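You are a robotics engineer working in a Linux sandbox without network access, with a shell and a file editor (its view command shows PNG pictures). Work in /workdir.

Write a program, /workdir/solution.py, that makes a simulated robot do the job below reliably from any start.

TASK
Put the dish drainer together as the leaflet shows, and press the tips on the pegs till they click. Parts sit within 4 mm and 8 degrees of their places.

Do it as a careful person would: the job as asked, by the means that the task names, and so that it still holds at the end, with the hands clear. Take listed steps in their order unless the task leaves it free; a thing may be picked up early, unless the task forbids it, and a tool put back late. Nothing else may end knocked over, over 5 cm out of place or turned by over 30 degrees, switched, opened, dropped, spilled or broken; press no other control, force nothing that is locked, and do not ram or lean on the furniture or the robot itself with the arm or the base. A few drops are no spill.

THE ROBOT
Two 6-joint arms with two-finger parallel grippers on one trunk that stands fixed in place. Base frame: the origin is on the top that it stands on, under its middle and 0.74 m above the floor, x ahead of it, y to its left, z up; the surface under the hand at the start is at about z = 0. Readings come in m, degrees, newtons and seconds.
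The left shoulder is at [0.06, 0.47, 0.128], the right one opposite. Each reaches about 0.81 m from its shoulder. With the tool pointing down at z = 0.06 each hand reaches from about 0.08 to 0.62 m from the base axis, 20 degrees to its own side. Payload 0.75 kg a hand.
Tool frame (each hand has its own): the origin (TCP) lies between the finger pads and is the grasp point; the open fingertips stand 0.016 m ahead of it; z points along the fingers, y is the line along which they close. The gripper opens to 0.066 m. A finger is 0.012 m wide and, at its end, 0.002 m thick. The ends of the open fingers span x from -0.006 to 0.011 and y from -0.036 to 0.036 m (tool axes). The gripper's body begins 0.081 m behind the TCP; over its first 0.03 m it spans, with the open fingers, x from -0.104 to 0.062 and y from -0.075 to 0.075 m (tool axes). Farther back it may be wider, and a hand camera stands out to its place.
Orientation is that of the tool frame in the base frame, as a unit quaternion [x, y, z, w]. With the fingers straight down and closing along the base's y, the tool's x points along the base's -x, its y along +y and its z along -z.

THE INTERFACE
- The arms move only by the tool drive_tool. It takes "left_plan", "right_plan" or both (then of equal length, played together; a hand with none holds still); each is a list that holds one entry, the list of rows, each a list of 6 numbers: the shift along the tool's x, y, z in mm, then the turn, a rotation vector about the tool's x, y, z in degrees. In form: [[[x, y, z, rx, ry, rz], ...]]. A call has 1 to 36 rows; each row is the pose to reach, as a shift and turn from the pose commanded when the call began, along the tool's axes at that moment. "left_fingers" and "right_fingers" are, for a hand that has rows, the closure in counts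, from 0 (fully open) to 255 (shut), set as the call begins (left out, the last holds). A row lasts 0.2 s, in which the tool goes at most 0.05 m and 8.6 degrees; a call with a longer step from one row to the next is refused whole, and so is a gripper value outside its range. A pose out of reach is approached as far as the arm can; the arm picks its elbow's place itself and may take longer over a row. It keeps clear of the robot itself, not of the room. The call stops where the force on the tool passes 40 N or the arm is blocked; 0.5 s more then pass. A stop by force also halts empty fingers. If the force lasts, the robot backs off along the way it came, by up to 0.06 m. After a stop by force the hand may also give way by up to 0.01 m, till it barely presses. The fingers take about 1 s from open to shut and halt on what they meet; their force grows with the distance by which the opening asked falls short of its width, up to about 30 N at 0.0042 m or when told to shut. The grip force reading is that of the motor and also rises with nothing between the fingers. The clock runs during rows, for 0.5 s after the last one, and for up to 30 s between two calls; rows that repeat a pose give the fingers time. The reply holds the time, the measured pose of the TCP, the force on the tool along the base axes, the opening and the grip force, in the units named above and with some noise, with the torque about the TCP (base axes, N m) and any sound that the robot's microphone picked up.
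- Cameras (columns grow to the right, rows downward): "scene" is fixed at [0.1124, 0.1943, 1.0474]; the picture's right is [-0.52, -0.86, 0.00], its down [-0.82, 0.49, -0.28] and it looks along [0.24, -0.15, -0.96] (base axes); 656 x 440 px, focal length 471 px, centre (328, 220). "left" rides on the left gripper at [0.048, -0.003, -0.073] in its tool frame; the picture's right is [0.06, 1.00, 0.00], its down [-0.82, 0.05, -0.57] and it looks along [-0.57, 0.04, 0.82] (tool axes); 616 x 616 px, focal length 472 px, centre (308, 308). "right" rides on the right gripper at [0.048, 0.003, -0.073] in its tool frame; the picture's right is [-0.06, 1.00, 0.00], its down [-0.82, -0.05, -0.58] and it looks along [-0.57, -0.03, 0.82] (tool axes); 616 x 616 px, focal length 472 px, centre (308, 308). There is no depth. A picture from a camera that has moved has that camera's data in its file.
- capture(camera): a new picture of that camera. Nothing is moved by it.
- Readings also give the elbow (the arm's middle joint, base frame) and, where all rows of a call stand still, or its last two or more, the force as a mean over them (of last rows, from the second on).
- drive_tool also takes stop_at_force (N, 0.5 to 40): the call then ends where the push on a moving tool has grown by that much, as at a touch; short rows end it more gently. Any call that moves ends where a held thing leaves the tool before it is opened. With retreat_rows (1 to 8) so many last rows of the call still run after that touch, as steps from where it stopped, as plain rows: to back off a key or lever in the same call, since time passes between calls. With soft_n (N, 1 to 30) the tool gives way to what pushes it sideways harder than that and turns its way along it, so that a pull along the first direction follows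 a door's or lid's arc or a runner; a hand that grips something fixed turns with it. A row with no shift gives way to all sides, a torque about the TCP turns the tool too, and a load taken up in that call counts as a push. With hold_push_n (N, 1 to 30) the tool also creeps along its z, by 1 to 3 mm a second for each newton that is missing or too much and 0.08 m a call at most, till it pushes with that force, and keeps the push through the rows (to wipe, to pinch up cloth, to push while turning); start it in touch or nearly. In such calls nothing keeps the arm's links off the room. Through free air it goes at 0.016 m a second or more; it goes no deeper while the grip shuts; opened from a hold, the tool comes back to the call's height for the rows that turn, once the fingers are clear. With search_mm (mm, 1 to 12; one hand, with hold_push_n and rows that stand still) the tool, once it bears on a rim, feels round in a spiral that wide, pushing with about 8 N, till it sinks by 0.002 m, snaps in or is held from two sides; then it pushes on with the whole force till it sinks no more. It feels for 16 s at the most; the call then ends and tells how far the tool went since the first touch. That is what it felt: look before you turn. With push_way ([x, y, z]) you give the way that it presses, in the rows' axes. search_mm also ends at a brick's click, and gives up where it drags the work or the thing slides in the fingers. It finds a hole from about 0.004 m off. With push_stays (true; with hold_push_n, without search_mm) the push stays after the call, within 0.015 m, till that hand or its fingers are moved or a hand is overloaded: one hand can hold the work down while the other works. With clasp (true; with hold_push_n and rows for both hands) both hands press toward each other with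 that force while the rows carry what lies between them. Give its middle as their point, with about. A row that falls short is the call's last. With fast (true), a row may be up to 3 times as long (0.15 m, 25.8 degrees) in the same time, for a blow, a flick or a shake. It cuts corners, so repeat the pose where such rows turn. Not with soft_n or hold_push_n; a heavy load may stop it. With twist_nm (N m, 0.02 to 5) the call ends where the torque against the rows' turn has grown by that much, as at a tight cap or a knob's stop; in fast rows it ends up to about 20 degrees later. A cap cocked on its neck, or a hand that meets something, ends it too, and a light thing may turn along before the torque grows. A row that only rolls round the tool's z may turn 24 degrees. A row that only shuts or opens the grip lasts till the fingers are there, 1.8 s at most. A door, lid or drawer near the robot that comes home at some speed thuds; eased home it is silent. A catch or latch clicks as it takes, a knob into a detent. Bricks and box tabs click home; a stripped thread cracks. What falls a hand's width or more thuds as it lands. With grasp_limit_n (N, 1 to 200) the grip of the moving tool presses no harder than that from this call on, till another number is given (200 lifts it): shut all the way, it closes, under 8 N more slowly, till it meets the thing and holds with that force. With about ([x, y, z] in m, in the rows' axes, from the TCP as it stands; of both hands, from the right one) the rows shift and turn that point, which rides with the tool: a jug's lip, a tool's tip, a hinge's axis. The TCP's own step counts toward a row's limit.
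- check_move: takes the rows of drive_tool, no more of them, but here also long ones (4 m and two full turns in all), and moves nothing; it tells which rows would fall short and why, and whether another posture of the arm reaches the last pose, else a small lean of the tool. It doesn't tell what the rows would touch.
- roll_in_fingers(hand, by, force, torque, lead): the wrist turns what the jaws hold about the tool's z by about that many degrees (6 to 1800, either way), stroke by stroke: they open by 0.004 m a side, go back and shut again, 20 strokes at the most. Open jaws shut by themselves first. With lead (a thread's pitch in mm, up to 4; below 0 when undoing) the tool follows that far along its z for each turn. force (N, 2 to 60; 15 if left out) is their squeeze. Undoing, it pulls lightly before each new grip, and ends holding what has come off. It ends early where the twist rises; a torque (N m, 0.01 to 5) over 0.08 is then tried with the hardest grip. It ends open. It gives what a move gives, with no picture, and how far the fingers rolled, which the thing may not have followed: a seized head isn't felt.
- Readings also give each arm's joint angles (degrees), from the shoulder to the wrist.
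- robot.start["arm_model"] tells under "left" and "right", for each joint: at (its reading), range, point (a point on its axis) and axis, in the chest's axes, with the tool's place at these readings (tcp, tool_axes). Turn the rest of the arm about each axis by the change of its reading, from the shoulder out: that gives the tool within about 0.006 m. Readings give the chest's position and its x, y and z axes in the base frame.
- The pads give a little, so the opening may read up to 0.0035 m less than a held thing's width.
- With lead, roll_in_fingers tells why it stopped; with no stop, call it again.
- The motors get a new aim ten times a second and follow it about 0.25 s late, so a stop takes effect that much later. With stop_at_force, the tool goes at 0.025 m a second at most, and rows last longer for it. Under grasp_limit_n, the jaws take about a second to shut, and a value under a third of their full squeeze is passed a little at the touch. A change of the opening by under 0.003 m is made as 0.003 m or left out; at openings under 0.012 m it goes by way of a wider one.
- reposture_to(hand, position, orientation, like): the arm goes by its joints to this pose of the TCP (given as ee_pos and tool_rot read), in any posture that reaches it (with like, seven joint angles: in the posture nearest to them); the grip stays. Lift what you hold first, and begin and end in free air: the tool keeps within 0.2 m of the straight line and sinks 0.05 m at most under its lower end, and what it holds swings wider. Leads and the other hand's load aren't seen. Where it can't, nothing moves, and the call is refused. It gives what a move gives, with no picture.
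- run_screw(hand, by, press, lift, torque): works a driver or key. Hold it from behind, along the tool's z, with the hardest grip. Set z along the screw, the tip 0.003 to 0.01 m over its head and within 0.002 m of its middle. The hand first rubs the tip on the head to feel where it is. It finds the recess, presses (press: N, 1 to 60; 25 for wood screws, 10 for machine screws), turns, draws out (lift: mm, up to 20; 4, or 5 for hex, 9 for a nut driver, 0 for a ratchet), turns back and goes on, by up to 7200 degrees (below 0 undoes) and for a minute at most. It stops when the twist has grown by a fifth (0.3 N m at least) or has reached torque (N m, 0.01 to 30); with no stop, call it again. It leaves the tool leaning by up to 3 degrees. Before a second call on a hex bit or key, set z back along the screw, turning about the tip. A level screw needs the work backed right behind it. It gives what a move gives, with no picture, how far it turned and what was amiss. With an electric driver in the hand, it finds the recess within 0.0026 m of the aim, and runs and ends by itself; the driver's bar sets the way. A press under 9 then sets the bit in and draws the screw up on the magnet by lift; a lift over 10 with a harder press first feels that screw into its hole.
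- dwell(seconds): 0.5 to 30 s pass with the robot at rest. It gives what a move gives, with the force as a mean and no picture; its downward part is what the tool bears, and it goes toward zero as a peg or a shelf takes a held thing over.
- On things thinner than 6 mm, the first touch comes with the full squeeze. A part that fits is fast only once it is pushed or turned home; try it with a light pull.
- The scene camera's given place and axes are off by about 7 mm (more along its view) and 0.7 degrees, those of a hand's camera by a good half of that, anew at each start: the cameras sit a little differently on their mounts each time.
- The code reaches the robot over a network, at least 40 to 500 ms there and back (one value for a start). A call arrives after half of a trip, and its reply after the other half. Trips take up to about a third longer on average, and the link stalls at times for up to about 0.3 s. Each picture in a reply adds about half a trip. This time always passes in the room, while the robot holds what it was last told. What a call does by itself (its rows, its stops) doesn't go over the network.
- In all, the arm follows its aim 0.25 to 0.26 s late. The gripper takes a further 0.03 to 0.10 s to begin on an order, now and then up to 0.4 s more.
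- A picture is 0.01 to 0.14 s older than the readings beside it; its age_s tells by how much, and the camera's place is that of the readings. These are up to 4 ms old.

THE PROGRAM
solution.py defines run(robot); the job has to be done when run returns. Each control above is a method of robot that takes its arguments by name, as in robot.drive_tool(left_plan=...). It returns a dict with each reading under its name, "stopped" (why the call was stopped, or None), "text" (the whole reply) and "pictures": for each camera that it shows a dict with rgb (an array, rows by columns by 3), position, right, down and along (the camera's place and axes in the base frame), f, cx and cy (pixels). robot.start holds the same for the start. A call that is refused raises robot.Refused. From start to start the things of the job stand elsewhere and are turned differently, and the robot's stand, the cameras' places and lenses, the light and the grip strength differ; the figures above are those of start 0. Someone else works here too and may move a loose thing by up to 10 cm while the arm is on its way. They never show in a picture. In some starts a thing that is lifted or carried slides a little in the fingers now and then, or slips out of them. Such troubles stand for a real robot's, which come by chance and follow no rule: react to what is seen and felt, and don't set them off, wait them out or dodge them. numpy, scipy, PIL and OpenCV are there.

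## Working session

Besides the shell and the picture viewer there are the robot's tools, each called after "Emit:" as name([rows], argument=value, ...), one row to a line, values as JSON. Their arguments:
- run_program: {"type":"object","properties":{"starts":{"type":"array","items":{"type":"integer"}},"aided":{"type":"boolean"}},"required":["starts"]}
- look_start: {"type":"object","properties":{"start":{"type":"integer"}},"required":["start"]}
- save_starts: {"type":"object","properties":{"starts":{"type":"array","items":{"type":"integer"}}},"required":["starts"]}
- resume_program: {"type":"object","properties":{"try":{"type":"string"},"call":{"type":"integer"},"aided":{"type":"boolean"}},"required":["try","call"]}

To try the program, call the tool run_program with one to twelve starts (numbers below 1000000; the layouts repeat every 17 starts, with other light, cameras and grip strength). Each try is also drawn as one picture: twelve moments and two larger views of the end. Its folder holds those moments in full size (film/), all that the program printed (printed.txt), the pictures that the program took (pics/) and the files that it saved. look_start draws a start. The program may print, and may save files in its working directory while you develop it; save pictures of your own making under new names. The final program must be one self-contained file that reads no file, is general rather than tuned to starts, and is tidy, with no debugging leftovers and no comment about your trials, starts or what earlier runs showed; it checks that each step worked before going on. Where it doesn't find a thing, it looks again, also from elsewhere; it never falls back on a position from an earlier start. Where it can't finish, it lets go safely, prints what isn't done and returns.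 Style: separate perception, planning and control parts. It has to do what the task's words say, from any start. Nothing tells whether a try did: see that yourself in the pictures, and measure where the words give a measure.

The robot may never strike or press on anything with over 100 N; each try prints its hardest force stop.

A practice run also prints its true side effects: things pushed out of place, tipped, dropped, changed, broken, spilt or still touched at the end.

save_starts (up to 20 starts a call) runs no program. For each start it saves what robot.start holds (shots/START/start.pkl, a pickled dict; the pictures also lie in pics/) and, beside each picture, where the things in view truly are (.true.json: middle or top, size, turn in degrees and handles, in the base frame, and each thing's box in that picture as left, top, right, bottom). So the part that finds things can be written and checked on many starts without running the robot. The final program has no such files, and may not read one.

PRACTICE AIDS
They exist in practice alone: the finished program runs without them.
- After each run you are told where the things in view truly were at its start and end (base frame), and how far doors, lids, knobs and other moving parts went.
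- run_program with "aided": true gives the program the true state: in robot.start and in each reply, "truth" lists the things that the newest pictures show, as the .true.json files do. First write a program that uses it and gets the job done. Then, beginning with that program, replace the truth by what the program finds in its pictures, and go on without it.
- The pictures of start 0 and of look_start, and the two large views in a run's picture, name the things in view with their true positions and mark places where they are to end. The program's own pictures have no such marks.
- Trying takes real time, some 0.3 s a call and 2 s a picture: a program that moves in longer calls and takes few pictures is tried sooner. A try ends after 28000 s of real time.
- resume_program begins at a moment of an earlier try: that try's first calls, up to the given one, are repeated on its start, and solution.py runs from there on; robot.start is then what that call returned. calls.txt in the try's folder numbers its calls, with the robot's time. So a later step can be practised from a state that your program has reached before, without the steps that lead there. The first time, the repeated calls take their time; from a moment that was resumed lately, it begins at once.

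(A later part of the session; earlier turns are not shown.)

```bash
cd /workdir; cat src/a1_geometry.py src/a2_linkage.py src/b_shapes.py
```

```text
import copy

import numpy as np
import cv2
from scipy.spatial.transform import Rotation

MM = 0.001
UP = np.array([0.0, 0.0, 1.0])


# ======================================================================================
# Geometry: poses are 4 x 4 matrices; small motions are (shift, rotation vector).
# ======================================================================================

def pose(position=(0, 0, 0), rotation=None):
    T = np.eye(4)
    T[:3, 3] = position
    if rotation is not None:
        T[:3, :3] = rotation
    return T


def turn(vector):
    return cv2.Rodrigues(np.asarray(vector, float))[0]


def turn_vector(R):
    return Rotation.from_matrix(R[..., :3, :3]).as_rotvec()


def from_axes(axes):
    return Rotation.from_matrix(np.array(axes, float).T).as_matrix()


def spin(axis, degrees):
    return pose(rotation=turn(np.eye(3)['xyz'.index(axis)] * np.radians(degrees)))


def upright(x, y, yaw=0.0, z=0.0):
    return pose((x, y, z)) @ spin('z', yaw)


def yaw_of(T):
    return np.degrees(np.arctan2(T[1, 0], T[0, 0]))


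def lean_of(T):
    return np.degrees(np.arccos(np.clip(T[2, 2], -1, 1)))


def inverse(T):
    return pose(-T[:3, :3].T @ T[:3, 3], T[:3, :3].T)


def apply(T, points):
    return np.asarray(points) @ T[:3, :3].T + T[:3, 3]


def motion(step):
    return pose(step[:3], turn(step[3:]))


def step_of(T):
    return np.r_[T[:3, 3], turn_vector(T)]


def cross_matrix(v):
    return np.array([[0, -v[2], v[1]], [v[2], 0, -v[0]], [-v[1], v[0], 0]])


def adjoint(T):
    """Carries a small motion given in T's own frame into the frame that T is given in."""
    A = np.zeros((6, 6))
    A[:3, :3] = A[3:, 3:] = T[:3, :3]
    A[:3, 3:] = cross_matrix(T[:3, 3]) @ T[:3, :3]
    return A


def unit(v):
    v = np.asarray(v, float)
    return v / np.maximum(np.linalg.norm(v, axis=-1, keepdims=True), 1e-12)


def spread(shift_mm, turn_degrees, pivot=(0, 0, 0)):
    """Covariance of a pose from its standard deviations; the turns are about the pivot."""
    sigma = np.r_[np.broadcast_to(shift_mm, 3) * MM, np.radians(np.broadcast_to(turn_degrees, 3))]
    carry = adjoint(pose(pivot))
    return carry @ np.diag(sigma ** 2) @ carry.T


def flat_spread(shift_mm, turn_degrees):
    """Covariance of a thing that stands on the table."""
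    return spread((shift_mm, shift_mm, 0.4), (0.1, 0.1, max(turn_degrees, 0.01)))


def raised(T, height):
    return pose((0, 0, height)) @ T


def about(axis, angles):
    """Turns about one axis (0, 1 or 2) as poses, for an array of angles."""
    T = np.zeros(np.shape(angles) + (4, 4))
    i, j = (axis + 1) % 3, (axis + 2) % 3
    T[..., axis, axis] = T[..., 3, 3] = 1
    T[..., i, i] = T[..., j, j] = np.cos(angles)
    T[..., j, i] = np.sin(angles)
    T[..., i, j] = -T[..., j, i]
    return T


class Linkage:
    """An arm's kinematics, from the robot's model of it: waist, shoulder, elbow and a ball wrist."""

    AXES = (2, 1, 1, 0, 1, 0)
    FLANGE = spin('y', 90)

    def __init__(self, model, chest):
        at, limits, points, axes = (np.array(model[key], float)[[0, 1, 3, 4, 5, 6]]
                                    for key in ('at', 'range', 'point', 'axis'))
        self.shoulder, elbow, wrist = apply(chest, points[[1, 2, 4]])
        self.first_tool = chest @ pose(model['tcp'], from_axes(model['tool_axes']))
        self.lengths = np.linalg.norm(np.diff([self.shoulder, elbow, wrist, self.first_tool[:3, 3]], axis=0), axis=1)
        self.links = [pose((length, 0, 0)) for length in (0, *self.lengths[:2], 0, self.lengths[2], 0)]
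        self.limits = np.tile([-np.pi, np.pi], (6, 1))
        q = min((self.solve(self.first_tool, way) for way in (1, -1)),
                key=lambda q: np.linalg.norm(self.frames(q)[1][:3, 3] - elbow))
        signs = np.sign((self.jacobian(q)[3:].T * (axes @ chest[:3, :3].T)).sum(1))
        limits = np.sort(q[:, None] + signs[:, None] * np.radians(limits - at[:, None]))
        self.limits = limits - 2 * np.pi * np.round(limits.mean(1, keepdims=True) / (2 * np.pi))

    def frames(self, q):
        """The frame at the far end of each joint's link; x runs along the link."""
        T, frames = pose(self.shoulder), []
        for k, axis in enumerate(self.AXES):
            T = T @ about(axis, q[..., k]) @ self.links[k]
            frames.append(T)
        return frames

    def tool(self, q):
        return self.frames(q)[-1] @ self.FLANGE

    def jacobian(self, q):
        """The tool's shift and turn along the base's axes for a turn of each joint."""
        frames = self.frames(q)
        axes = np.array([T[:3, axis] for T, axis in zip(frames, self.AXES)])
        pivots = np.array([self.shoulder] + [T[:3, 3] for T in frames[:-1]])
        return np.vstack([np.cross(axes, frames[-1][:3, 3] - pivots).T, axes.T])

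    def solve(self, T, elbow_way=1):
        """The joint angles, elbow up, for one tool pose or many; too far a pose gives a straight arm."""
        upper, fore, hand = self.lengths
        w = T[..., :3, 3] - hand * T[..., :3, 2] - self.shoulder
        bend = elbow_way * np.arccos(np.clip(((w ** 2).sum(-1) - upper ** 2 - fore ** 2) / (2 * upper * fore), -1, 1))
        waist = np.arctan2(w[..., 1], w[..., 0])
        lift = (-np.arctan2(w[..., 2], np.hypot(w[..., 0], w[..., 1]))
                - np.arctan2(fore * np.sin(bend), upper + fore * np.cos(bend)))
        R = np.swapaxes(about(2, waist) @ about(1, lift + bend), -1, -2) @ T @ self.FLANGE.T
        q = np.stack([waist, lift, bend, np.arctan2(R[..., 1, 0], -R[..., 2, 0]),
                      np.arccos(np.clip(R[..., 0, 0], -1, 1)), np.arctan2(R[..., 0, 1], R[..., 0, 2])], -1)
        middle = self.limits.mean(1)
        return (q - middle + np.pi) % (2 * np.pi) - np.pi + middle

    def room(self, q):
        """How far the nearest joint is from its end, from a straight elbow or from a straight wrist."""
        ends = np.minimum(q - self.limits[:, 0], self.limits[:, 1] - q).min(-1)
        return np.minimum(ends, np.minimum(q[..., 2] - np.radians(16), q[..., 4] - np.radians(12)))


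# ======================================================================================
# Shapes: the parts as lofted surfaces (sizes in mm), with their edges and what they hide.
# ======================================================================================

# How a surface differs from what lies behind it: a direction in RGB for faces that look up,
# one for walls, and the weight of a plain step in brightness of either sign.
GREY = np.ones(3) / 3
TEAL_HUE = np.array([-0.9, 0.5, 0.4])
WOOD_HUE = np.array([0.7, 0.0, -0.7])
LOOKS = {
    'plain': (0 * GREY, 0 * GREY, 1.0),
    'dark': (-0.8 * GREY, -0.8 * GREY, 0.2),
    'boss': (0.7 * GREY, -0.7 * GREY, 0.3),
    'teal': (TEAL_HUE, TEAL_HUE, 0.1),
    'wood': (WOOD_HUE, WOOD_HUE, 0.5),
}


def circle(radius, z, centre=(0, 0), n=28):
    a = np.linspace(0, 2 * np.pi, n, endpoint=False)
    return np.c_[centre[0] + radius * np.cos(a), centre[1] + radius * np.sin(a), np.full(n, z)]


def rounded(length, width, radius, z, centre=(0, 0), n=7):
    corners = []
    for k, (sx, sy) in enumerate(((1, 1), (-1, 1), (-1, -1), (1, -1))):
        a = (k + (np.linspace(0, 1, n) if n > 1 else np.array([0.5]))) * np.pi / 2
        corners.append(np.c_[centre[0] + sx * (length / 2 - radius) + radius * np.cos(a),
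                             centre[1] + sy * (width / 2 - radius) + radius * np.sin(a), np.full(n, z)])
    return np.vstack(corners)


class Loft:
    """A surface through closed rings that run anticlockwise about the way from one ring to the next."""

    def __init__(self, rings, look='plain', pitch=2.0):
        V = np.array(rings, float) * MM
        W = np.roll(V, -1, 1)
        quads = np.stack([V[:-1], W[:-1], W[1:], V[1:]], 2)
        normals = unit(np.cross(quads[:, :, 2] - quads[:, :, 0], quads[:, :, 3] - quads[:, :, 1]))
        self.vertices, self.quads, self.normals = V.reshape(-1, 3), quads.reshape(-1, 4, 3), normals.reshape(-1, 3)
        start = np.vstack([V[1:-1].reshape(-1, 3), V[:-1].reshape(-1, 3)])
        way = np.vstack([W[1:-1].reshape(-1, 3), V[1:].reshape(-1, 3)]) - start
        left = np.vstack([normals[1:].reshape(-1, 3), np.roll(normals, 1, 1).reshape(-1, 3)])
        right = np.vstack([normals[:-1].reshape(-1, 3), self.normals])
        length = np.linalg.norm(way, axis=1)
        count = np.where(length > 1e-4, np.maximum(1, np.round(length / (pitch * MM))), 0).astype(int)
        i = np.repeat(np.arange(len(way)), count)
        share = (np.arange(len(i)) - np.repeat(np.cumsum(count) - count, count) + 0.5) / count[i]
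        self.points, self.tangents = start[i] + share[:, None] * way[i], unit(way[i])
        self.left, self.right, self.span = left[i], right[i], length[i] / count[i]
        self.sharp = (self.left * self.right).sum(1) < np.cos(np.radians(25))
        self.convex = (np.cross(self.left, self.right) * self.tangents).sum(1) > 0
        self.top_hue, self.wall_hue, self.unsigned = (np.repeat([v], len(i), 0) for v in LOOKS[look])

    def hides(self, M, Q):
        """Which of the points Q lie behind this surface, posed by M; all in a camera's frame."""
        V = apply(M, self.vertices)
        near = np.full(len(Q), V[:, 2].max() > 0.005)
        if V[:, 2].min() > 0.005:
            rays, bounds = Q[:, :2] / Q[:, 2:], V[:, :2] / V[:, 2:]
            near &= ((rays >= bounds.min(0)) & (rays <= bounds.max(0))).all(1)
        if near.any():
            C, n = apply(M, self.quads), self.normals @ M[:3, :3].T
            depth = (C[:, 0] * n).sum(1)
            C, n, depth = C[depth < -1e-9], n[depth < -1e-9], depth[depth < -1e-9]
            q = Q[near] - 1.2 * MM * unit(Q[near])
            hit = q @ n.T < depth
            for k in range(4):
                hit &= q @ np.cross(C[:, k], C[:, (k + 1) % 4]).T <= 1e-15
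            near[near] = hit.any(1)
        return near


class Shape:
    def __init__(self, *lofts):
        self.lofts = lofts
        for name in 'vertices points tangents left right span sharp convex top_hue wall_hue unsigned'.split():
            setattr(self, name, np.concatenate([getattr(loft, name) for loft in lofts]))
        self.middle, self.tint = (self.vertices.min(0) + self.vertices.max(0)) / 2, lofts[0].top_hue[0]
        self.reach = np.linalg.norm(self.vertices - self.middle, axis=1).max()

    def hides(self, M, Q):
        hidden = np.zeros(len(Q), bool)
        for loft in self.lofts:
            hidden |= loft.hides(M, Q)
        return hidden

    def edges(self, M, up):
        """The outline and crease samples that face a camera, and how each should look.

        M takes the shape into the camera's frame; up is given in that frame."""
        ray = unit(inverse(M)[:3, 3] - self.points)
        a, b = (ray * self.left).sum(1), (ray * self.right).sum(1)
        outline = (a * b < 0) & self.convex
        i = np.flatnonzero(outline | (self.sharp & (a > 0.06) & (b > 0.06)))
        up = M[:3, :3].T @ up
        lit_left, lit_right, left_shows = self.left[i] @ up, self.right[i] @ up, a[i] > 0
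        on_top = np.where(left_shows, lit_left, lit_right) > 0.5
        hue = np.where(on_top[:, None], self.top_hue[i], self.wall_hue[i]) * np.where(left_shows, -1, 1)[:, None]
        shading = np.sign(lit_right - lit_left) * (np.abs(lit_right - lit_left) > 0.25)
        hue = np.where(outline[i, None], hue, 0.65 * shading[:, None] * GREY)
        return i, hue, np.where(outline[i], self.unsigned[i], 1 - 0.65 * np.abs(shading))


def lathe(profile, centre=(0, 0), look='plain', pitch=2.0):
    return Loft([circle(radius, z, centre) for radius, z in profile], look, pitch)


def walls(profile, length, width, radius, centre=(0, 0), look='plain', pitch=2.0):
    """A rounded rectangle drawn through (inset, z) steps; an inset of None closes the face."""
    n = 7 if radius else 1
    return Loft([rounded(0, 0, 0, z, centre, n) if inset is None else
                 rounded(length - 2 * inset, width - 2 * inset, max(radius - inset, 0) if radius else 0, z, centre, n)
                 for inset, z in profile], look, pitch)


HOOP_SOCKETS = [-125.0, -92.0, -59.0, -26.0]
HOOP_HALF_SPAN = 40.0
PEG_SOCKETS = [(30.0, 50.0), (30.0, -50.0), (110.0, -55.0)]
CUP_FRAME = (105.0, 38.0)
FLOOR_Z, SOCKET_Z, FRAME_Z = 14.0, 34.0, 28.0
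HOLDER_Z, HOLDER_SOCKET_Z = 18.0, 42.0
HOLDER_HOOPS = [-60.0, -20.0, 20.0, 60.0]
HOLDER_PEGS = [-75.0, -30.0, 15.0]
HOLDER_DIVIDER = 64.0


def base_shape():
    rim = [(None, 0), (0.9, 0), (0, 3), (0, 21.3), (1, 22), (4.1, 22), (5, FLOOR_Z), (None, FLOOR_Z)]

    def socket(outer, mouth, bore, centre):
        return lathe([(outer + 0.2, FLOOR_Z), (outer, FLOOR_Z), (outer, SOCKET_Z), (mouth, SOCKET_Z),
                      (bore, SOCKET_Z - 1.6), (bore, FLOOR_Z)], centre, 'boss')
    frame = [(-0.2, FLOOR_Z), (0, FLOOR_Z), (0, FRAME_Z), (2, FRAME_Z), (3.8, FRAME_Z - 2.2), (3.8, FLOOR_Z)]
    return Shape(walls(rim, 310, 200, 20, look='dark', pitch=4),
                 *[socket(7.65, 5.0, 3.43, (x, s * HOOP_HALF_SPAN)) for x in HOOP_SOCKETS for s in (1, -1)],
                 *[socket(9.55, 6.92, 5.35, centre) for centre in PEG_SOCKETS],
                 walls(frame, 61.2, 89.2, 14.6, CUP_FRAME, 'boss'))


def board(length, width):
    return walls([(None, 0), (0, 0), (0, HOLDER_Z), (None, HOLDER_Z)], length, width, 0, look='wood', pitch=3)


def holder_socket(foot, top, mouth, z, centre):
    return lathe([(foot + 0.2, HOLDER_Z), (foot, HOLDER_Z), (top, z), (mouth, z), (mouth - 1, z - 1.6), (mouth - 1, HOLDER_Z)],
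                 centre)


def hoop_holder_shape():
    return Shape(board(170, 120), *[holder_socket(8.2, 7.4, 4.8, HOLDER_SOCKET_Z, (x, s * HOOP_HALF_SPAN))
                                    for x in HOLDER_HOOPS for s in (1, -1)])


def peg_holder_shape():
    cheek = [(-0.2, HOLDER_Z), (0, HOLDER_Z), (0, HOLDER_SOCKET_Z), (None, HOLDER_SOCKET_Z)]
    return Shape(board(190, 80), *[holder_socket(10.3, 9.4, 6.8, 38.4, (x, 0)) for x in HOLDER_PEGS],
                 *[walls(cheek, 50.4, 5.6, 0, (HOLDER_DIVIDER, s * 5.8)) for s in (1, -1)])


def hoop_path(height, radius=3.0, bend=18.7):
    """The wire's middle line as (y, z) with its direction."""
    path = [((HOOP_HALF_SPAN, 0.0), (0, 1))]
    for middle, first in ((HOOP_HALF_SPAN - bend, 0), (bend - HOOP_HALF_SPAN, 90)):
        for a in np.radians(first + np.linspace(0, 90, 8)):
            path.append(((middle + bend * np.cos(a), height - radius - bend + bend * np.sin(a)),
                         (-np.sin(a), np.cos(a))))
    return path + [((-HOOP_HALF_SPAN, 0.0), (0, -1))]


def hoop_shape(height):
    path = hoop_path(height)
    a = np.linspace(0, 2 * np.pi, 16, endpoint=False)[:, None]
    radii = [0] + [3.02] * len(path) + [0]
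    return Shape(Loft([np.array([0, y, z]) + r * (np.cos(a) * [1, 0, 0] + np.sin(a) * [0, dz, -dy])
                       for ((y, z), (dy, dz)), r in zip(path[:1] + path + path[-1:], radii)]))


def peg_shape():
    return Shape(lathe([(0, 0), (5.1, 0), (5.1, 21), (8.1, 21), (7, 108), (4, 108), (4, 117), (3, 118), (0, 118)]))


def tip_shape():
    profile = [(0, 10), (4.3, 10), (4.3, 0), (7.5, 0), (9.8, 1.7), (9.8, 17.5), (8, 21.8), (0, 21.8)]
    return Shape(lathe(profile, look='teal', pitch=1.5))


def cup_shape():
    ribs = [walls([(0, 3), (0, 85.5), (None, 85.5)], 4, 3, 0, (sx * 21, sy * 4), pitch=4) for sx in (1, -1) for sy in (1, -1)]
    return Shape(walls([(None, 0), (0, 0), (0, 89), (3, 89), (3, 3), (None, 3)], 52, 80, 10), *ribs)


def divider_shape():
    face = np.vstack([rounded(44.8, 112, 12, 0)[:14], rounded(44.8, 112, 4, 0)[14:]])
    return Shape(Loft([np.c_[k * face[:, 0], np.full(len(face), y), k * face[:, 1] + 56]
                       for k, y in ((0, 2), (1, 2), (1, -2), (0, -2))], 'teal'))


LEAFLET_FACE = pose((0, -93 * MM, 3 * MM)) @ spin('x', 61)


def leaflet_shape():
    def plate(length, width, centre, low, high):
        steps = [(None, low), (0, low), (0, high), (None, high)]
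        rings = [rounded(*((0, 0) if inset is None else (length, width)), 0, z, centre, 1) for inset, z in steps]
        return Loft([apply(LEAFLET_FACE, ring * MM) / MM for ring in rings], pitch=8)
    return Shape(plate(420, 297, (0, 148.5), -4, 0),
                 *[plate(130, 84, (131 * i, 51 + 85.5 * j), 0, 0.2) for i in (-1, 0, 1) for j in range(3)])


SHAPES = {'leaflet': leaflet_shape(), 'base': base_shape(), 'hoop holder': hoop_holder_shape(), 'peg holder': peg_holder_shape(),
          'tall hoop': hoop_shape(108.3), 'low hoop': hoop_shape(71.2), 'peg': peg_shape(), 'tip': tip_shape(),
          'cup': cup_shape(), 'divider': divider_shape()}



# ======================================================================================
# Bodies: the same things and the robot as prisms and balls, for distances.
# ======================================================================================

class Prism:
    """A box between two corners (mm) whose upright edges may be rounded."""

    def __init__(self, low, high, radius=0.0, frame=np.eye(4)):
        low, high = np.array(low) * MM, np.array(high) * MM
        self.frame, self.half, self.radius = frame @ pose((low + high) / 2), (high - low) / 2, radius * MM
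        self.corners = apply(self.frame, self.half * (2 * np.indices((2, 2, 2)).reshape(3, -1).T - 1))

    def distance(self, points):
        d = np.abs((points - self.frame[:3, 3]) @ self.frame[:3, :3]) - self.half + [self.radius, self.radius, 0]

        def joined(a, b):
            return np.hypot(np.maximum(a, 0), np.maximum(b, 0)) + np.minimum(np.maximum(a, b), 0)
        return joined(joined(d[:, 0], d[:, 1]) - self.radius, d[:, 2])

    def balls(self, least=0.003):
        """Balls (x, y, z, radius) that about fill the box."""
        r = max(self.half.min(), least)
        ticks = [np.linspace(r - h, h - r, int(np.ceil(1.4 * (h - r) / r)) + 1) if h > r else [0.0] for h in self.half]
        centres = apply(self.frame, np.stack(np.meshgrid(*ticks), -1).reshape(-1, 3))
        return np.c_[centres, np.full(len(centres), r * (1.0 if self.radius else 1.2))]

    def loft(self):
        (x, y, z), ends = self.half / MM, ((0, -1), (2, -1), (2, 1), (0, 1))
        return Loft([apply(self.frame, rounded(k * x, k * y, 0, s * z, n=1) * MM) / MM for k, s in ends], pitch=50)


class Body:
    def __init__(self, *prisms):
        self.prisms = prisms
        corners = np.vstack([prism.corners for prism in prisms])
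        self.low, self.high = corners.min(0), corners.max(0)

    def gaps(self, balls, far=0.06):
        """The gap of each ball, given in the body's frame, up to far."""
        gaps = np.full(balls.shape[:-1], far)
        near = (np.maximum(self.low - balls[..., :3], balls[..., :3] - self.high) < balls[..., 3:] + far).all(-1)
        if near.any():
            close = balls[near]
            gaps[near] = np.minimum(np.min([p.distance(close[:, :3]) for p in self.prisms], 0) - close[:, 3], far)
        return gaps

    def balls(self, least=0.003):
        return np.vstack([prism.balls(least) for prism in self.prisms])


def moved(T, balls):
    """Balls carried by one pose or by each of many."""
    centres = balls[..., :3] @ np.swapaxes(T[..., :3, :3], -1, -2) + T[..., None, :3, 3]
    return np.concatenate([centres, np.broadcast_to(balls[..., 3:], centres.shape[:-1] + (1,))], -1)


def block(length, width, low, high, centre=(0, 0), radius=0.0):
    x, y = centre
    return Prism((x - length / 2, y - width / 2, low), (x + length / 2, y + width / 2, high), radius)


def post(radius, low, high, centre=(0, 0)):
    return block(2 * radius, 2 * radius, low, high, centre, radius)


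def fence(length, width, wall, low, high, centre=(0, 0)):
    x, y = centre
    return [block(wall, width, low, high, (x + s * (length - wall) / 2, y)) for s in (1, -1)] + \
           [block(length, wall, low, high, (x, y + s * (width - wall) / 2)) for s in (1, -1)]


def hoop_body(height):
    return Body(block(6, 62, height - 6, height), *[post(3, 0, height - 12, (0, s * HOOP_HALF_SPAN)) for s in (1, -1)],
                *[block(6, 9, height - 13, height - 4, (0, s * 35)) for s in (1, -1)])


BODIES = {
    'leaflet': Body(Prism((-215, -5, -20), (215, 302, 5), frame=LEAFLET_FACE), block(420, 130, 0, 110, (0, 35))),
    'base': Body(block(310, 200, 0, FLOOR_Z, radius=20), *fence(310, 200, 5, 0, 22),
                 *fence(61, 89, 4, FLOOR_Z, FRAME_Z, CUP_FRAME), *[post(9.6, 0, SOCKET_Z, at) for at in PEG_SOCKETS],
                 *[post(7.7, 0, SOCKET_Z, (x, s * HOOP_HALF_SPAN)) for x in HOOP_SOCKETS for s in (1, -1)]),
    'hoop holder': Body(block(170, 120, 0, HOLDER_Z), *[post(8.3, 0, HOLDER_SOCKET_Z, (x, s * HOOP_HALF_SPAN))
                                                        for x in HOLDER_HOOPS for s in (1, -1)]),
    'peg holder': Body(block(190, 80, 0, HOLDER_Z), block(52, 17, 0, HOLDER_SOCKET_Z, (HOLDER_DIVIDER, 0)),
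                       *[post(10.3, 0, HOLDER_SOCKET_Z, (x, 0)) for x in HOLDER_PEGS]),
    'tall hoop': hoop_body(108), 'low hoop': hoop_body(71),
    'peg': Body(post(8, 0, 118)), 'tip': Body(post(10, 0, 22)), 'divider': Body(block(44.5, 4, 0, 112)),
    'cup': Body(*fence(52, 80, 3, 0, 89), block(52, 80, 0, 3)),
}

# The robot: upper arm and forearm in their links' frames, the hand without its fingers in the tool's.
UPPER_ARM = Body(Prism((-300, -42, -32), (30, 42, 72)))
FOREARM = Body(Prism((-320, -38, -32), (20, 38, 32)))
PALM = Body(Prism((-21, -76, -99), (21, 76, -74)), Prism((-38, -36, -180), (24, 36, -98)),
            Prism((38, -9, -96), (58, 9, -76)), Prism((-107, -30, -135), (-58, 30, -96)))
SHOULDER_STAND = Body(post(62, -128, 25), block(260, 200, -128, -106, (-40, 0), 40))
TRUNK = Body(post(55, 0, 90), Prism((-30, -45, 0), (30, 45, 750), 30, pose((0, 0, 0.06)) @ spin('y', -17)))

# Room that the arms keep out of: for good, and until it is known what stands there.
BEYOND_TABLE = Body(Prism((-1000, -1300, 0), (1000, -690, 220)), Prism((-1000, 730, 0), (1000, 1300, 1200)),
                    Prism((830, -1300, 0), (1300, 1300, 1200)))
UNSEEN_PARTS = Body(Prism((90, -620, 0), (800, 620, 135)))
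UNSEEN_LEAFLET = Body(Prism((490, -350, 0), (800, 350, 270)))

# A finger as sections along the tool's z: z, x from, x to, y from and y to, counted from its tip's face.
FINGER = np.array([[15.5, -1, 9.3, 0, 1.6], [-38, -16, 22, 4, 21], [-44, -18, 29, 4.5, 27], [-74, -21, 24, 7, 29]])
PAD_X, FINGERTIP_Z, FULL_GAP = 4.0 * MM, 15.5 * MM, 66 * MM


def finger_rings(gap, side, sections=FINGER):
    return np.array([[(x, side * (gap / 2 / MM + y), z) for x, y in ((x0, y0), (x0, y1), (x1, y1), (x1, y0))[::side]]
                     for z, x0, x1, y0, y1 in sections])


def finger_balls(gap):
    levels = np.array([15.5, 11, 6, 0, -7, -15, -24, -34, -44, -54, -64])
    sections = np.array([np.interp(-levels, -FINGER[:, 0], column) for column in FINGER.T]).T
    rings = np.vstack([finger_rings(gap, side, sections) for side in (1, -1)])
    points = np.concatenate([rings, (rings + rings[:, ::-1])[:, :2] / 2], 1).reshape(-1, 3) * MM
    return np.c_[points, 0.5 * MM + 0.02 * (FINGERTIP_Z - points[:, 2])]
```

```bash
cd /workdir; cat src/c_vision.py src/d_belief.py
```

```text
# ======================================================================================
# Perception 1: matching a shape's edges to one picture.
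# ======================================================================================

def sample(image, uv):
    uv = np.asarray(uv, np.float32)
    flat = uv.reshape(-1, 2)
    padded = np.zeros((-(-len(flat) // 1024) * 1024, 2), np.float32)
    padded[:len(flat)] = flat
    values = cv2.remap(image, padded.reshape(-1, 1024, 2), None, cv2.INTER_LINEAR)
    return values.reshape((-1,) + image.shape[2:])[:len(flat)].reshape(uv.shape[:-1] + image.shape[2:])


class Lens:
    """A pinhole camera. up: the room's upward way in its frame; blocked: pixels that the robot fills."""

    def __init__(self, f, centre, blocked, up):
        self.f, self.centre, self.blocked, self.up = f, centre, blocked, up
        self.size = np.array(blocked.shape[::-1])

    def project(self, Q):
        return self.centre + self.f * Q[..., :2] / np.maximum(Q[..., 2:], 1e-3)

    def ray(self, uv):
        uv = np.asarray(uv, float)
        return np.concatenate([(uv - self.centre) / self.f, np.ones(uv.shape[:-1] + (1,))], -1)

    def frames(self, Q, border=3):
        uv = self.project(Q)
        return (Q[..., 2] > 0.02) & (uv > border).all(-1) & (uv < self.size - 1 - border).all(-1)

    def shows(self, Q):
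        inside = self.frames(Q)
        at = np.where(inside[..., None], self.project(Q), 0).astype(int)
        return inside & (self.blocked[at[..., 1], at[..., 0]] == 0)

    def block(self, Q, margin):
        """Marks the pixels of the convex body with the corners Q."""
        if Q[:, 2].min() > 0.004:
            hull = cv2.convexHull(self.project(Q).round().astype(np.int32))
            cv2.fillConvexPoly(self.blocked, hull, 1)
            cv2.polylines(self.blocked, [hull], True, 1, int(2 * margin) + 1)


class Shot(Lens):
    """A picture with its camera, and its colour gradients relative to the local brightness."""

    def __init__(self, picture):
        self.rgb = np.asarray(picture['rgb'])[..., :3]
        self.given = pose(picture['position'], from_axes([picture[key] for key in ('right', 'down', 'along')]))
        super().__init__(picture['f'], np.array([picture['cx'], picture['cy']]) - 0.5,
                         np.zeros(self.rgb.shape[:2], np.uint8), self.given[2, :3])
        self.smooth = cv2.GaussianBlur(self.rgb.astype(np.float32), (0, 0), 0.8)
        self.gx = cv2.Sobel(self.smooth, cv2.CV_32F, 1, 0) / 8
        self.gy = cv2.Sobel(self.smooth, cv2.CV_32F, 0, 1) / 8
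        self.level = cv2.GaussianBlur(self.smooth.mean(2), (0, 0), 1.5) + 25
        slope = np.hypot(self.gx.mean(2), self.gy.mean(2)) / self.level
        self.noise = max(0.004, 1.6 * float(np.median(slope)))
        self.fields = {}

    def firmness(self, slope):
        """How surely a gradient of this size is an edge, from 0 to 1."""
        x = np.maximum(slope - self.noise, 0) / 0.014
        return x / (1 + x)

    def field(self, blur, tint):
        """Blurred edge directions: as doubled angles, so that clutter cancels, and as steps in one colour."""
        key = (round(2 * np.log2(blur)), *tint)
        if key not in self.fields:
            xx, yy, xy = ((a * b).mean(2) for a, b in ((self.gx, self.gx), (self.gy, self.gy), (self.gx, self.gy)))
            gain = self.firmness(np.sqrt(xx + yy) / self.level) / (xx + yy + 1e-9)
            step = np.dstack([self.gx @ tint, self.gy @ tint])
            size = np.linalg.norm(step, axis=2, keepdims=True) + 1e-9
            field = np.dstack([gain * (xx - yy), gain * 2 * xy, step / size * self.firmness(size / self.level[..., None])])
            field = (field * (self.blocked == 0)[..., None]).astype(np.float32)
            field = (cv2.GaussianBlur(field, (0, 0), blur) - cv2.blur(field, (int(3 * blur) * 2 + 1,) * 2)) * max(1.6, blur)
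            self.fields[key] = field / np.maximum(np.linalg.norm(field, axis=2, keepdims=True) / 1.3, 1)
        return self.fields[key]


class Edges:
    """The edge samples of a shape that a picture shows. covers: (shape, pose) of what may hide them."""

    def __init__(self, shot, shape, M, covers=(), most=900, whole=False):
        i, hue, unsigned = shape.edges(M, shot.up)
        Q = apply(M, shape.points[i])
        along = shape.tangents[i] @ M[:3, :3].T * shape.span[i, None]
        length = np.linalg.norm(shot.project(Q + along / 2) - shot.project(Q - along / 2), axis=1)
        keep = np.flatnonzero((Q[:, 2] > 0.02) if whole else shot.shows(Q))
        self.share = len(keep) / max(len(Q), 1)
        spacing = max(2.5, np.minimum(length[keep], 8).sum() / most)
        marks = np.floor(np.cumsum(np.minimum(length[keep], spacing)) / spacing)
        keep = keep[np.diff(marks, prepend=0) > 0]
        keep = keep[~shape.hides(M, Q[keep])]
        self.share /= max(len(keep), 1)
        for cover, place in covers:
            keep = keep[~cover.hides(place, Q[keep])]
        self.share *= len(keep)
        self.shot, self.M, self.tint = shot, M, shape.tint
        self.points, self.tangents = shape.points[i[keep]], shape.tangents[i[keep]]
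        self.hue, self.unsigned = hue[keep].astype(np.float32), unsigned[keep].astype(np.float32)
        self.length = np.clip(length[keep], spacing, max(spacing, 8))

    def __len__(self):
        return len(self.points)

    def linear(self, M):
        """Pixels, unit normals, and the pixels' travel along these for a small motion of the shape."""
        R, Q = M[:3, :3], apply(M, self.points)
        uv = self.shot.project(Q)
        t = unit(self.shot.project(Q + self.tangents @ R.T * 1e-4) - uv)
        n = np.c_[-t[:, 1], t[:, 0]]
        depth = np.maximum(Q[:, 2:], 1e-3)
        push = np.c_[n, -(n * Q[:, :2] / depth).sum(1)] * self.shot.f / depth @ R
        return uv, n, np.c_[push, np.cross(self.points, push)]

    def candidates(self, uv, n, reach):
        """Offsets along the normals of the steps that the picture has there, and their firmness."""
        shot, s = self.shot, np.arange(-reach - 1, reach + 2)
        t = np.c_[n[:, 1], -n[:, 0]]
        line = uv[:, None] + s[:, None] * n[:, None]
        strip = line + np.array([-1.3, 0, 1.3])[:, None, None, None] * t[:, None]
        gx, gy = sample(shot.gx, strip).mean(0), sample(shot.gy, strip).mean(0)
        across = gx * n[:, None, :1] + gy * n[:, None, 1:]
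        aslant = np.abs((gx * t[:, None, :1] + gy * t[:, None, 1:]).mean(2))
        step = (np.maximum((across * self.hue[:, None]).sum(2), 0) + self.unsigned[:, None] * np.abs(across.mean(2)))
        a, b, c = step[:, :-2], step[:, 1:-1], step[:, 2:]
        slope = (b - 0.7 * aslant[:, 1:-1]) / np.maximum(sample(shot.level, line[:, 1:-1]), 25)
        firm = shot.firmness(slope) * ((b >= a) & (b > c)) * (sample(shot.blocked, line[:, 1:-1]) == 0)
        offset = s[1:-1] + np.clip(0.5 * (a - c) / np.minimum(a - 2 * b + c, -1e-6), -0.5, 0.5)
        best = np.argsort(-firm, 1)[:, :max(2, int(reach * 0.7))]
        return np.take_along_axis(offset, best, 1), np.take_along_axis(firm, best, 1)

    def scan(self, poses, blur):
        """The mean edge evidence at each of many poses near the one that these edges were taken at."""
        _, n, _ = self.linear(self.M)
        sign = np.clip(self.hue @ self.tint / max(self.tint @ self.tint, 1e-9), -1, 1)[:, None]
        facing = np.c_[np.c_[n[:, 0] ** 2 - n[:, 1] ** 2, 2 * n[:, 0] * n[:, 1]] * (1 - 0.7 * np.abs(sign)), sign * n]
        facing = (facing * (self.length / self.length.sum())[:, None]).astype(np.float32)
        lens = np.array([[self.shot.f, 0, self.shot.centre[0]], [0, self.shot.f, self.shot.centre[1]], [0, 0, 1]])
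        rows = (lens @ poses[:, :3]).astype(np.float32).transpose(1, 0, 2)
        u, v, depth = rows @ np.c_[self.points, np.ones(len(self))].astype(np.float32).T
        values = cv2.remap(self.shot.field(blur, self.tint), u / depth, v / depth, cv2.INTER_LINEAR)
        return values.reshape(len(poses), -1) @ facing.ravel()


class Match:
    """A fitted pose M. information and pull: what the picture alone says about a small motion from it.

    score: how much of the edges in view was found; seen: their length in pixels; share: how much of
    the shape is in view; strain: the squared distance from the expected pose in standard deviations."""

    def __init__(self, M, information=np.zeros((6, 6)), pull=np.zeros(6), score=0.0, seen=0.0, share=0.0, strain=0.0):
        self.M, self.information, self.pull = M, information, pull
        self.score, self.seen, self.share, self.strain = score, seen, share, strain


EDGE_RUN = 30.0  # pixels of edge that count as one independent measurement


def refine(shot, shape, start, expected, covariance, covers=(), widths=(4.0, 2.5, 1.5, 0.9, 0.6)):
    """Fits a pose near start, held toward the expected one; matches are soft and narrow step by step."""
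    M, stiffness, edges = start, np.linalg.inv(covariance), None
    for k, width in enumerate(widths):
        if k in (0, len(widths) - 2):
            edges = Edges(shot, shape, M, covers, 400 if k < len(widths) - 2 else 900)
        if len(edges) < 8:
            return Match(start)
        uv, n, J = edges.linear(M)
        offsets, firm = edges.candidates(uv, n, int(3 * width + 1.5))
        away, step = step_of(inverse(expected) @ M), np.zeros(6)
        for _ in range(8):
            share = firm ** 2 * np.exp(-0.5 * ((offsets - (J @ step)[:, None]) / width) ** 2)
            total = share.sum(1)
            target = (share * offsets).sum(1) / (total + 1e-12)
            weight = total / (total + 0.12) * edges.length / EDGE_RUN / (0.35 + 0.25 * width) ** 2
            information = J.T @ (J * weight[:, None])
            step = np.linalg.solve(information + stiffness, J.T @ (weight * target) - stiffness @ away)
        M = M @ motion(step)
    found = (firm * np.exp(-0.5 * ((offsets - (J @ step)[:, None]) / 0.8) ** 2)).max(1)
    away = away + step
    return Match(M, information, J.T @ (weight * (target - J @ step)),
                 float(found @ edges.length / edges.length.sum()), float(edges.length.sum()), edges.share,
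                 float(away @ stiffness @ away))


def locate(shot, shape, expected, covariance, covers=(), tries=3):
    """Finds a shape anywhere that the covariance of its expected pose allows."""
    edges = Edges(shot, shape, expected, covers, 160)
    if len(edges) < 8:
        return Match(expected)
    uv, _, J = edges.linear(expected)
    _, _, J_along = Edges.linear(turned_edges(edges, expected), expected)
    root = np.linalg.cholesky(covariance)
    travel = root.T @ (J.T @ J + J_along.T @ J_along) @ root / len(edges)
    sizes, modes = np.linalg.eigh(travel)
    sizes = np.sqrt(np.maximum(sizes, 0))
    starts = [expected]
    if sizes[-1] > 1.5:
        spacing = 2.5
        while np.prod(2 * np.floor(3 * sizes / spacing) + 1) > 9000:
            spacing *= 1.15
        ticks = [np.arange(-(3 * s // spacing), 3 * s // spacing + 1) * spacing / max(s, 1e-9) for s in sizes]
        grid = np.stack(np.meshgrid(*ticks), -1).reshape(-1, 6)
        grid = grid[(grid ** 2).sum(1) < 14]
        steps = grid @ (root @ modes).T
        moves = np.tile(np.eye(4), (len(steps), 1, 1))
        moves[:, :3, :3], moves[:, :3, 3] = Rotation.from_rotvec(steps[:, 3:]).as_matrix(), steps[:, :3]
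        merit = edges.scan(expected @ moves, 1.5 if spacing < 3.5 else 2.5 if spacing < 6 else 4.0)
        merit -= 0.002 * (grid ** 2).sum(1)
        starts = []
        while len(starts) < tries and np.isfinite(merit.max()):
            best = merit.argmax()
            starts.append(expected @ moves[best])
            merit[np.linalg.norm((grid - grid[best]) * sizes, axis=1) < 2.2 * spacing] = -np.inf
    matches = [refine(shot, shape, start, expected, covariance, covers) for start in starts]
    return max(matches, key=lambda m: m.score * min(1.0, m.seen / edges.length.sum()) ** 0.5 - 0.002 * m.strain)


def turned_edges(edges, M):
    """The same samples with tangents at right angles in the picture, to measure travel along the edges."""
    other = copy.copy(edges)
    other.tangents = unit(np.cross(edges.tangents, edges.points - inverse(M)[:3, 3]))
    return other


# ======================================================================================
# Perception 2: one Kalman filter over the arms' errors, the cameras and all things.
# ======================================================================================

JOINT_DOUBT = np.radians([1.0, 0.6, 1.5, 2.0, 2.0, 2.5])
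JOINT_DRIFT = np.radians([0.02, 0.02, 0.02, 0.03, 0.03, 0.03])


class Belief:
    """A tree of uncertain poses. Its roots are the table (None) and the two tools.

    A tool lies where its arm's readings put it once each joint's unknown offset is added."""

    def __init__(self, linkages):
        self.linkages = linkages
        self.P = np.zeros((0, 0))
        self.slot, self.parent, self.local, self.offsets, self.angles = {}, {}, {}, {}, {}
        for side, linkage in linkages.items():
            self.offsets[side], self.angles[side] = np.zeros(6), linkage.solve(linkage.first_tool)
            self.renew(side, np.diag(JOINT_DOUBT ** 2))

    def renew(self, name, covariance):
        if name not in self.slot:
            self.slot[name] = slice(len(self.P), len(self.P) + 6)
            self.P = np.pad(self.P, (0, 6))
        own = self.slot[name]
        self.P[own] = self.P[:, own] = 0
        self.P[own, own] = covariance

    def put(self, name, parent, local, covariance):
        self.parent[name], self.local[name] = parent, local
        self.renew(name, covariance)

    def loosen(self, name, covariance):
        self.P[self.slot[name], self.slot[name]] += covariance

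    def joints(self, side):
        return self.angles[side] + self.offsets[side]

    def pose(self, name):
        if name is None:
            return np.eye(4)
        if name in self.linkages:
            return self.linkages[name].tool(self.joints(name))
        return self.pose(self.parent[name]) @ self.local[name]

    def sensitivity(self, name):
        """How a pose moves, in its own frame, with each of the filter's unknowns."""
        J = np.zeros((6, len(self.P)))
        if name in self.linkages:
            back = adjoint(pose(rotation=self.pose(name)[:3, :3].T))
            J[:, self.slot[name]] = back @ self.linkages[name].jacobian(self.joints(name))
        elif name is not None:
            J = adjoint(inverse(self.local[name])) @ self.sensitivity(self.parent[name])
            J[:, self.slot[name]] += np.eye(6)
        return J

    def between(self, frame, name):
        M = inverse(self.pose(frame)) @ self.pose(name)
        return M, self.sensitivity(name) - adjoint(inverse(M)) @ self.sensitivity(frame)

    def expect(self, frame, name):
        """The pose of a thing in the frame of another, with its covariance."""
        M, J = self.between(frame, name)
        return M, J @ self.P @ J.T + spread(0.02, 0.005)

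    def attach(self, name, parent, turned=np.eye(4)):
        """From now on the thing moves with this parent."""
        M, J = self.between(parent, name)
        change = np.eye(len(self.P))
        change[self.slot[name]] = adjoint(inverse(turned)) @ J
        self.P = change @ self.P @ change.T
        self.parent[name], self.local[name] = parent, M @ turned

    def learn(self, frame, name, match):
        """Takes in a measured pose of a thing in a frame, by an iterated update."""
        total = np.zeros(len(self.P))
        for _ in range(3):
            M, J = self.between(frame, name)
            gain = self.P @ J.T @ np.linalg.inv(np.eye(6) + match.information @ J @ self.P @ J.T)
            wanted = gain @ (match.information @ (step_of(inverse(M) @ match.M) + J @ total) + match.pull)
            self.shift(wanted - total)
            total = wanted
        self.P = self.P - gain @ match.information @ J @ self.P
        self.P = (self.P + self.P.T) / 2

    def shift(self, steps):
        for name, own in self.slot.items():
            if name in self.linkages:
                self.offsets[name] = self.offsets[name] + steps[own]
            else:
                self.local[name] = self.local[name] @ motion(steps[own])
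```

```bash
cd /workdir; cat src/e_world.py src/f_search.py
```

```text
# ======================================================================================
# Perception 3: the world as far as it is known, kept up from readings and pictures.
# ======================================================================================

SIDES = ('left', 'right')
LEAST_SCORE, GOOD_SCORE = 0.22, 0.45
ROUND = ('peg', 'tip')


def other(side):
    return SIDES[1 - SIDES.index(side)]


def body_shape(body):
    return Shape(*[prism.loft() for prism in body.prisms])


def finger_shape(side):
    sections = np.vstack([FINGER[:1] * [1, 0, 0, 0, 0], FINGER + [0, -1.5, 1.5, -0.5, 1.5]])
    return Shape(Loft(finger_rings(0, side, sections)[::-1], pitch=50))


ROBOT_SHAPES = {body: body_shape(body) for body in (UPPER_ARM, FOREARM, PALM, SHOULDER_STAND, TRUNK)}
FINGER_SHAPES = {side: finger_shape(side) for side in (1, -1)}


class World:
    """kinds: what each named thing is. lost: the things whose place isn't known, with all that sits in them."""

    def __init__(self, robot):
        start = robot.start
        chest = pose(start['chest position'], from_axes(start['chest axes']))
        self.linkages = {side: Linkage(start['arm_model'][side], chest) for side in SIDES}
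        self.belief = Belief(self.linkages)
        self.kinds, self.gaps, self.mounts, self.lenses = {}, {}, {}, {}
        for side in SIDES:
            shot = Shot(start['pictures'][side])
            self.gaps[side], self.lenses[side] = start[f'{side}_finger_gap'], (shot.f, shot.centre, shot.blocked.shape)
            self.mounts[side] = inverse(self.linkages[side].first_tool) @ shot.given
            self.belief.put(f'{side} camera', side, self.mounts[side], spread(2.8, 0.45))
        self.belief.put('scene camera', None, Shot(start['pictures']['scene']).given, spread((6, 6, 12), 0.7))
        self.claims = {side: [] for side in SIDES}
        self.take_stock()

    def take_stock(self):
        for kind in ('base', 'leaflet', 'hoop holder', 'peg holder', 'cup'):
            self.add(kind, kind, None, np.eye(4), flat_spread(30, 10))
        for k in range(len(HOLDER_PEGS)):
            self.add(f'tip {k + 1}', 'tip', None, np.eye(4), flat_spread(30, 0))
        self.lost, self.ever_found = set(self.kinds), set()
        for k, x in enumerate(HOLDER_HOOPS):
            self.add(f'hoop {k + 1}', 'tall hoop', 'hoop holder', pose((x * MM, 0, HOLDER_Z * MM)), spread(0.4, (0.3, 1.2, 0.3)))
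        for k, x in enumerate(HOLDER_PEGS):
            self.add(f'peg {k + 1}', 'peg', 'peg holder', pose((x * MM, 0, HOLDER_Z * MM)), spread(0.4, (1, 1, 0.01)))
        self.add('divider', 'divider', 'peg holder', pose((HOLDER_DIVIDER * MM, 0, HOLDER_Z * MM)),
                 spread((1.5, 0.5, 0.5), (1.5, 0.5, 0.5)))

    def read(self, reply):
        for side in SIDES:
            T = pose(reply[f'{side}_ee_pos'], Rotation.from_quat(reply[f'{side}_tool_rot']).as_matrix())
            self.note_tool(side, T)
            self.gaps[side] = reply[f'{side}_finger_gap']

    def note_tool(self, side, T):
        q = self.linkages[side].solve(T)
        travel = np.abs(q - self.belief.angles[side]).max()
        self.belief.loosen(side, np.diag(JOINT_DRIFT ** 2) * travel)
        self.belief.angles[side] = q

    def add(self, name, kind, parent, local, covariance):
        self.kinds[name] = kind
        self.belief.put(name, parent, local, covariance)

    def chain(self, name):
        """The thing after all that it sits in."""
        parent = self.belief.parent[name]
        return (self.chain(parent) if parent in self.kinds else []) + [name]

    def known(self):
        return [name for name in self.kinds if self.lost.isdisjoint(self.chain(name))]

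    def children(self, parent):
        return [name for name in self.kinds if self.belief.parent[name] == parent]

    def pose(self, name):
        return self.belief.pose(name)

    def load(self, side):
        return next(iter(self.children(side)), None)

    def arm_bodies(self, side, q):
        frames = self.linkages[side].frames(q)
        return [(UPPER_ARM, frames[1]), (FOREARM, frames[2]), (PALM, frames[-1] @ Linkage.FLANGE)]

    def fixed_bodies(self):
        return [(TRUNK, np.eye(4))] + [(SHOULDER_STAND, pose(linkage.shoulder)) for linkage in self.linkages.values()]

    def arm_shapes(self, side):
        fingers = [(FINGER_SHAPES[s], self.pose(side) @ pose((0, s * self.gaps[side] / 2, 0))) for s in (1, -1)]
        return fingers + [(ROBOT_SHAPES[body], T) for body, T in self.arm_bodies(side, self.belief.joints(side))]

    def robot_shapes(self, camera):
        arms = [item for side in SIDES if side != camera for item in self.arm_shapes(side)]
        return arms + [(ROBOT_SHAPES[body], T) for body, T in self.fixed_bodies()]

    def covers(self, camera, name=None):
        """All that may hide the named thing from a camera, as shapes with their poses in the room."""
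        things = [(SHAPES[self.kinds[thing]], self.pose(thing)) for thing in self.known() if thing != name]
        return things + self.robot_shapes(camera)

    def block_fingers(self, lens, side):
        mount, doubt = self.belief.expect(side, f'{side} camera')
        margin = 4 + 1.5 * lens.f * np.sqrt(np.diag(doubt)[:3].max()) / 0.09
        for s in (1, -1):
            rings = apply(inverse(mount), finger_rings(self.gaps[side], s) * MM)
            for k in range(len(rings) - 1):
                lens.block(rings[k:k + 2].reshape(-1, 3), margin)

    def develop(self, camera, picture):
        """Makes a picture the current one: the belief's 'picture' is then its camera's frame."""
        shot = Shot(picture)
        shot.camera = camera
        if camera in SIDES:
            self.note_tool(camera, shot.given @ inverse(self.mounts[camera]))
            self.block_fingers(shot, camera)
        self.belief.put('picture', f'{camera} camera', np.eye(4), spread(0.3, 0.06))
        if camera not in SIDES:
            back = inverse(self.pose('picture'))
            for shape, T in self.robot_shapes(camera):
                for loft in shape.lofts:
                    shot.block(apply(back @ T, loft.vertices), 5)
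        return shot

    def covers_in(self, shot, name=None):
        back = inverse(self.pose('picture'))
        return [(shape, back @ T) for shape, T in self.covers(shot.camera, name)]

    def match(self, shot, name, slack=0.0):
        M, covariance = self.belief.expect('picture', name)
        return locate(shot, SHAPES[self.kinds[name]], M, covariance + slack, self.covers_in(shot, name))

    def freedom(self, name):
        """For each of its axes, whether a turn about it makes any difference to a thing."""
        return np.array([1, 1, 0.002 if self.kinds[name] in ROUND else 1])

    def slack(self, name):
        """How far a thing may have shifted unnoticed, for where it is."""
        parent, turning = self.belief.parent[name], self.freedom(name)
        if parent in SIDES:
            return spread(3, 6 * turning, inverse(self.belief.local[name])[:3, 3])
        if parent is None and lean_of(self.pose(name)) < 1:
            return flat_spread(6, 3 * turning[2])
        return spread(1.5 if parent else 4, 2.5 * turning)

    def see(self, shot, name, least=LEAST_SCORE):
        """Measures a thing where it is expected, or near. Gives its score: 0 if it isn't there, None if out of view."""
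        match = self.match(shot, name)
        if match.seen < 60 or match.share < 0.12:
            return None
        if match.score < GOOD_SCORE or match.strain > 18:
            wider = self.match(shot, name, self.slack(name))
            gain = wider.score - match.score + (0.08 if match.strain > 18 else 0)
            if gain > 0.06 and wider.score > least + 0.05 and wider.strain < 25 and wider.seen >= 60:
                self.belief.loosen(name, self.slack(name))
                match = wider
        if match.score < least or match.strain > 30:
            return 0.0 if match.share > 0.35 else None
        self.belief.learn('picture', name, match)
        return match.score

    def see_chain(self, shot, name):
        """Measures what a thing sits in, then the thing."""
        return [self.see(shot, thing) for thing in self.chain(name)][-1]

    def choose_way_round(self, shot, name):
        """Of a thing that looks much the same from both ends, takes the way round that fits better."""
        before = self.match(shot, name).score
        self.belief.attach(name, None, spin('z', 180))
        if self.match(shot, name).score < before:
            self.belief.attach(name, None, spin('z', 180))

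    def tallness(self, shot, hoop):
        """How much better a hoop fits as a tall one than as a low one."""
        M, covariance = self.belief.expect('picture', hoop)
        covers = self.covers_in(shot, hoop)
        tall, low = (locate(shot, SHAPES[kind], M, covariance, covers).score for kind in ('tall hoop', 'low hoop'))
        return tall - low


# ======================================================================================
# Perception 4: searching a picture for things whose place isn't known.
# ======================================================================================

WORK_AREA = np.array([[0.02, -0.62], [0.78, 0.6]])
HINT_SCORE = 0.32
GRAIN = {'leaflet': 0.014, 'base': 0.011, 'hoop holder': 0.008, 'peg holder': 0.008, 'cup': 0.0045,
         'tall hoop': 0.005, 'low hoop': 0.005, 'divider': 0.006, 'peg': 0.004, 'tip': 0.004}


class Rest:
    """A way for a thing to rest on a level face, and the yaws (degrees) that then look different."""

    def __init__(self, kind, tilt=np.eye(4), yaws=(0, 360)):
        shape = SHAPES[kind]
        self.kind, self.pose = kind, raised(tilt, -apply(tilt, shape.vertices)[:, 2].min())
        self.middle = apply(self.pose, shape.middle)
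        self.yaw_step = 1.3 * GRAIN[kind] / shape.reach * (yaws[1] > yaws[0])
        self.yaws = np.arange(*np.radians(yaws), self.yaw_step) if self.yaw_step else np.zeros(1)

    def at(self, places, yaws):
        """Poses with the middle at each of the places, for each of the yaws."""
        T = np.repeat(about(2, yaws) @ pose(-self.middle) @ self.pose, len(places), 0)
        T[:, :3, 3] += np.tile(places, (len(yaws), 1))
        return T


STANDING = {'leaflet': Rest('leaflet', yaws=(-135, -45)), 'base': Rest('base'), 'peg holder': Rest('peg holder'),
            'hoop holder': Rest('hoop holder', yaws=(0, 180)), 'cup': Rest('cup', yaws=(0, 180)),
            'tip': Rest('tip', yaws=(0, 0))}


def grid_over(area, step, z):
    x, y = np.meshgrid(*[np.arange(low, high, step) for low, high in area.T])
    return np.c_[x.ravel(), y.ravel(), np.full(x.size, z)]


def in_plain_view(world, shot, points):
    Q = apply(inverse(world.pose('picture')), points)
    shown = shot.shows(Q)
    for shape, M in world.covers_in(shot):
        shown[shown] = ~shape.hides(M, Q[shown])
    return shown


def sweep(world, shot, rest, places, most):
    """The likeliest poses of a thing that rests in a given way, with its middle at one of the places."""
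    shape, back, grain = SHAPES[rest.kind], inverse(world.pose('picture')), GRAIN[rest.kind]
    sectors = np.array_split(rest.yaws, int(np.ceil(np.ptp(rest.yaws) / 0.5)) or 1)
    tiles = np.unique(np.floor(unit(apply(back, places))[:, :2] / 0.25), axis=0, return_inverse=True)[1].ravel()
    merits, poses = [np.zeros(0)], [np.zeros((0, 4, 4))]
    for near in (places[tiles == tile] for tile in np.unique(tiles)):
        for sector in sectors:
            M = back @ rest.at(near.mean(0, keepdims=True), sector.mean(keepdims=True))[0]
            edges = Edges(shot, shape, M, most=70, whole=True)
            if len(edges) >= 6:
                T = rest.at(near, sector)
                merit = edges.scan(back @ T, max(1.3, grain * shot.f / apply(M, shape.middle)[2]))
                best = np.argsort(-merit)[:60]
                merits.append(merit[best])
                poses.append(T[best])
    merits, poses, chosen = np.concatenate(merits), np.concatenate(poses), []
    corners = poses[:, :3, :3] @ shape.vertices[::len(shape.vertices) // 8].T + poses[:, :3, 3:]
    while len(chosen) < most and len(merits) and np.isfinite(merits.max()):
        best = merits.argmax()
        chosen.append(poses[best])
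        merits[np.linalg.norm(corners - corners[best], axis=1).max(1) < 4 * grain] = -np.inf
    return chosen


def sightings(world, shot, rest, area=WORK_AREA, most=8):
    """(match, pose in the room) for the likeliest places of a thing in a picture, the best first."""
    shape, grain, back = SHAPES[rest.kind], GRAIN[rest.kind], inverse(world.pose('picture'))
    places = grid_over(area, 1.3 * grain, rest.middle[2])
    if shape.reach > 0.15:
        places = places[shot.frames(apply(back, places))]
    else:
        places = places[in_plain_view(world, shot, places)]
    if not len(places):
        return []
    doubt = np.sqrt(np.diag(world.belief.expect(None, 'picture')[1]))
    tilt, depth = np.degrees(doubt[3:].max()), doubt[:3].max() / MM
    near = spread((grain / MM * 0.8, grain / MM * 0.8, depth + 0.3), (tilt, tilt, np.degrees(0.6 * rest.yaw_step) + 0.01))
    covers, found = world.covers_in(shot), []
    for T in sweep(world, shot, rest, places, most):
        about_middle = adjoint(pose(shape.middle, T[:3, :3].T))
        found.append((locate(shot, shape, back @ T, about_middle @ near @ about_middle.T, covers, 1), T))
    return sorted(found, key=lambda item: -item[0].score * min(1.0, item[0].share / 0.6))


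def overlaps(world, kind, T):
    """Whether a thing at this pose would take the room of a known one."""
    balls = BODIES[kind].balls()
    return any(BODIES[world.kinds[name]].gaps(moved(inverse(world.pose(name)) @ T, balls)).min() < -0.005
               for name in world.known())


def spot(world, shot, name, ruled_out=()):
    """Searches a picture for a lost thing, and puts it where it is likeliest. True if there is such a place."""
    kind, before = world.kinds[name], world.pose(name)
    for match, T in sightings(world, shot, STANDING[kind]):
        if match.score < HINT_SCORE or match.share < 0.35 or overlaps(world, kind, T):
            continue
        if any(np.linalg.norm(T[:3, 3] - place) < 0.03 for place in ruled_out):
            continue
        world.add(name, kind, None, T, flat_spread(30, 0 if kind in ROUND else 10))
        world.belief.learn('picture', name, match)
        if kind == 'hoop holder' and T[:3, 0] @ before[:3, 0] < 0:
            world.belief.attach(name, None, spin('z', 180))
        world.lost.remove(name)
        return True
    return False
```

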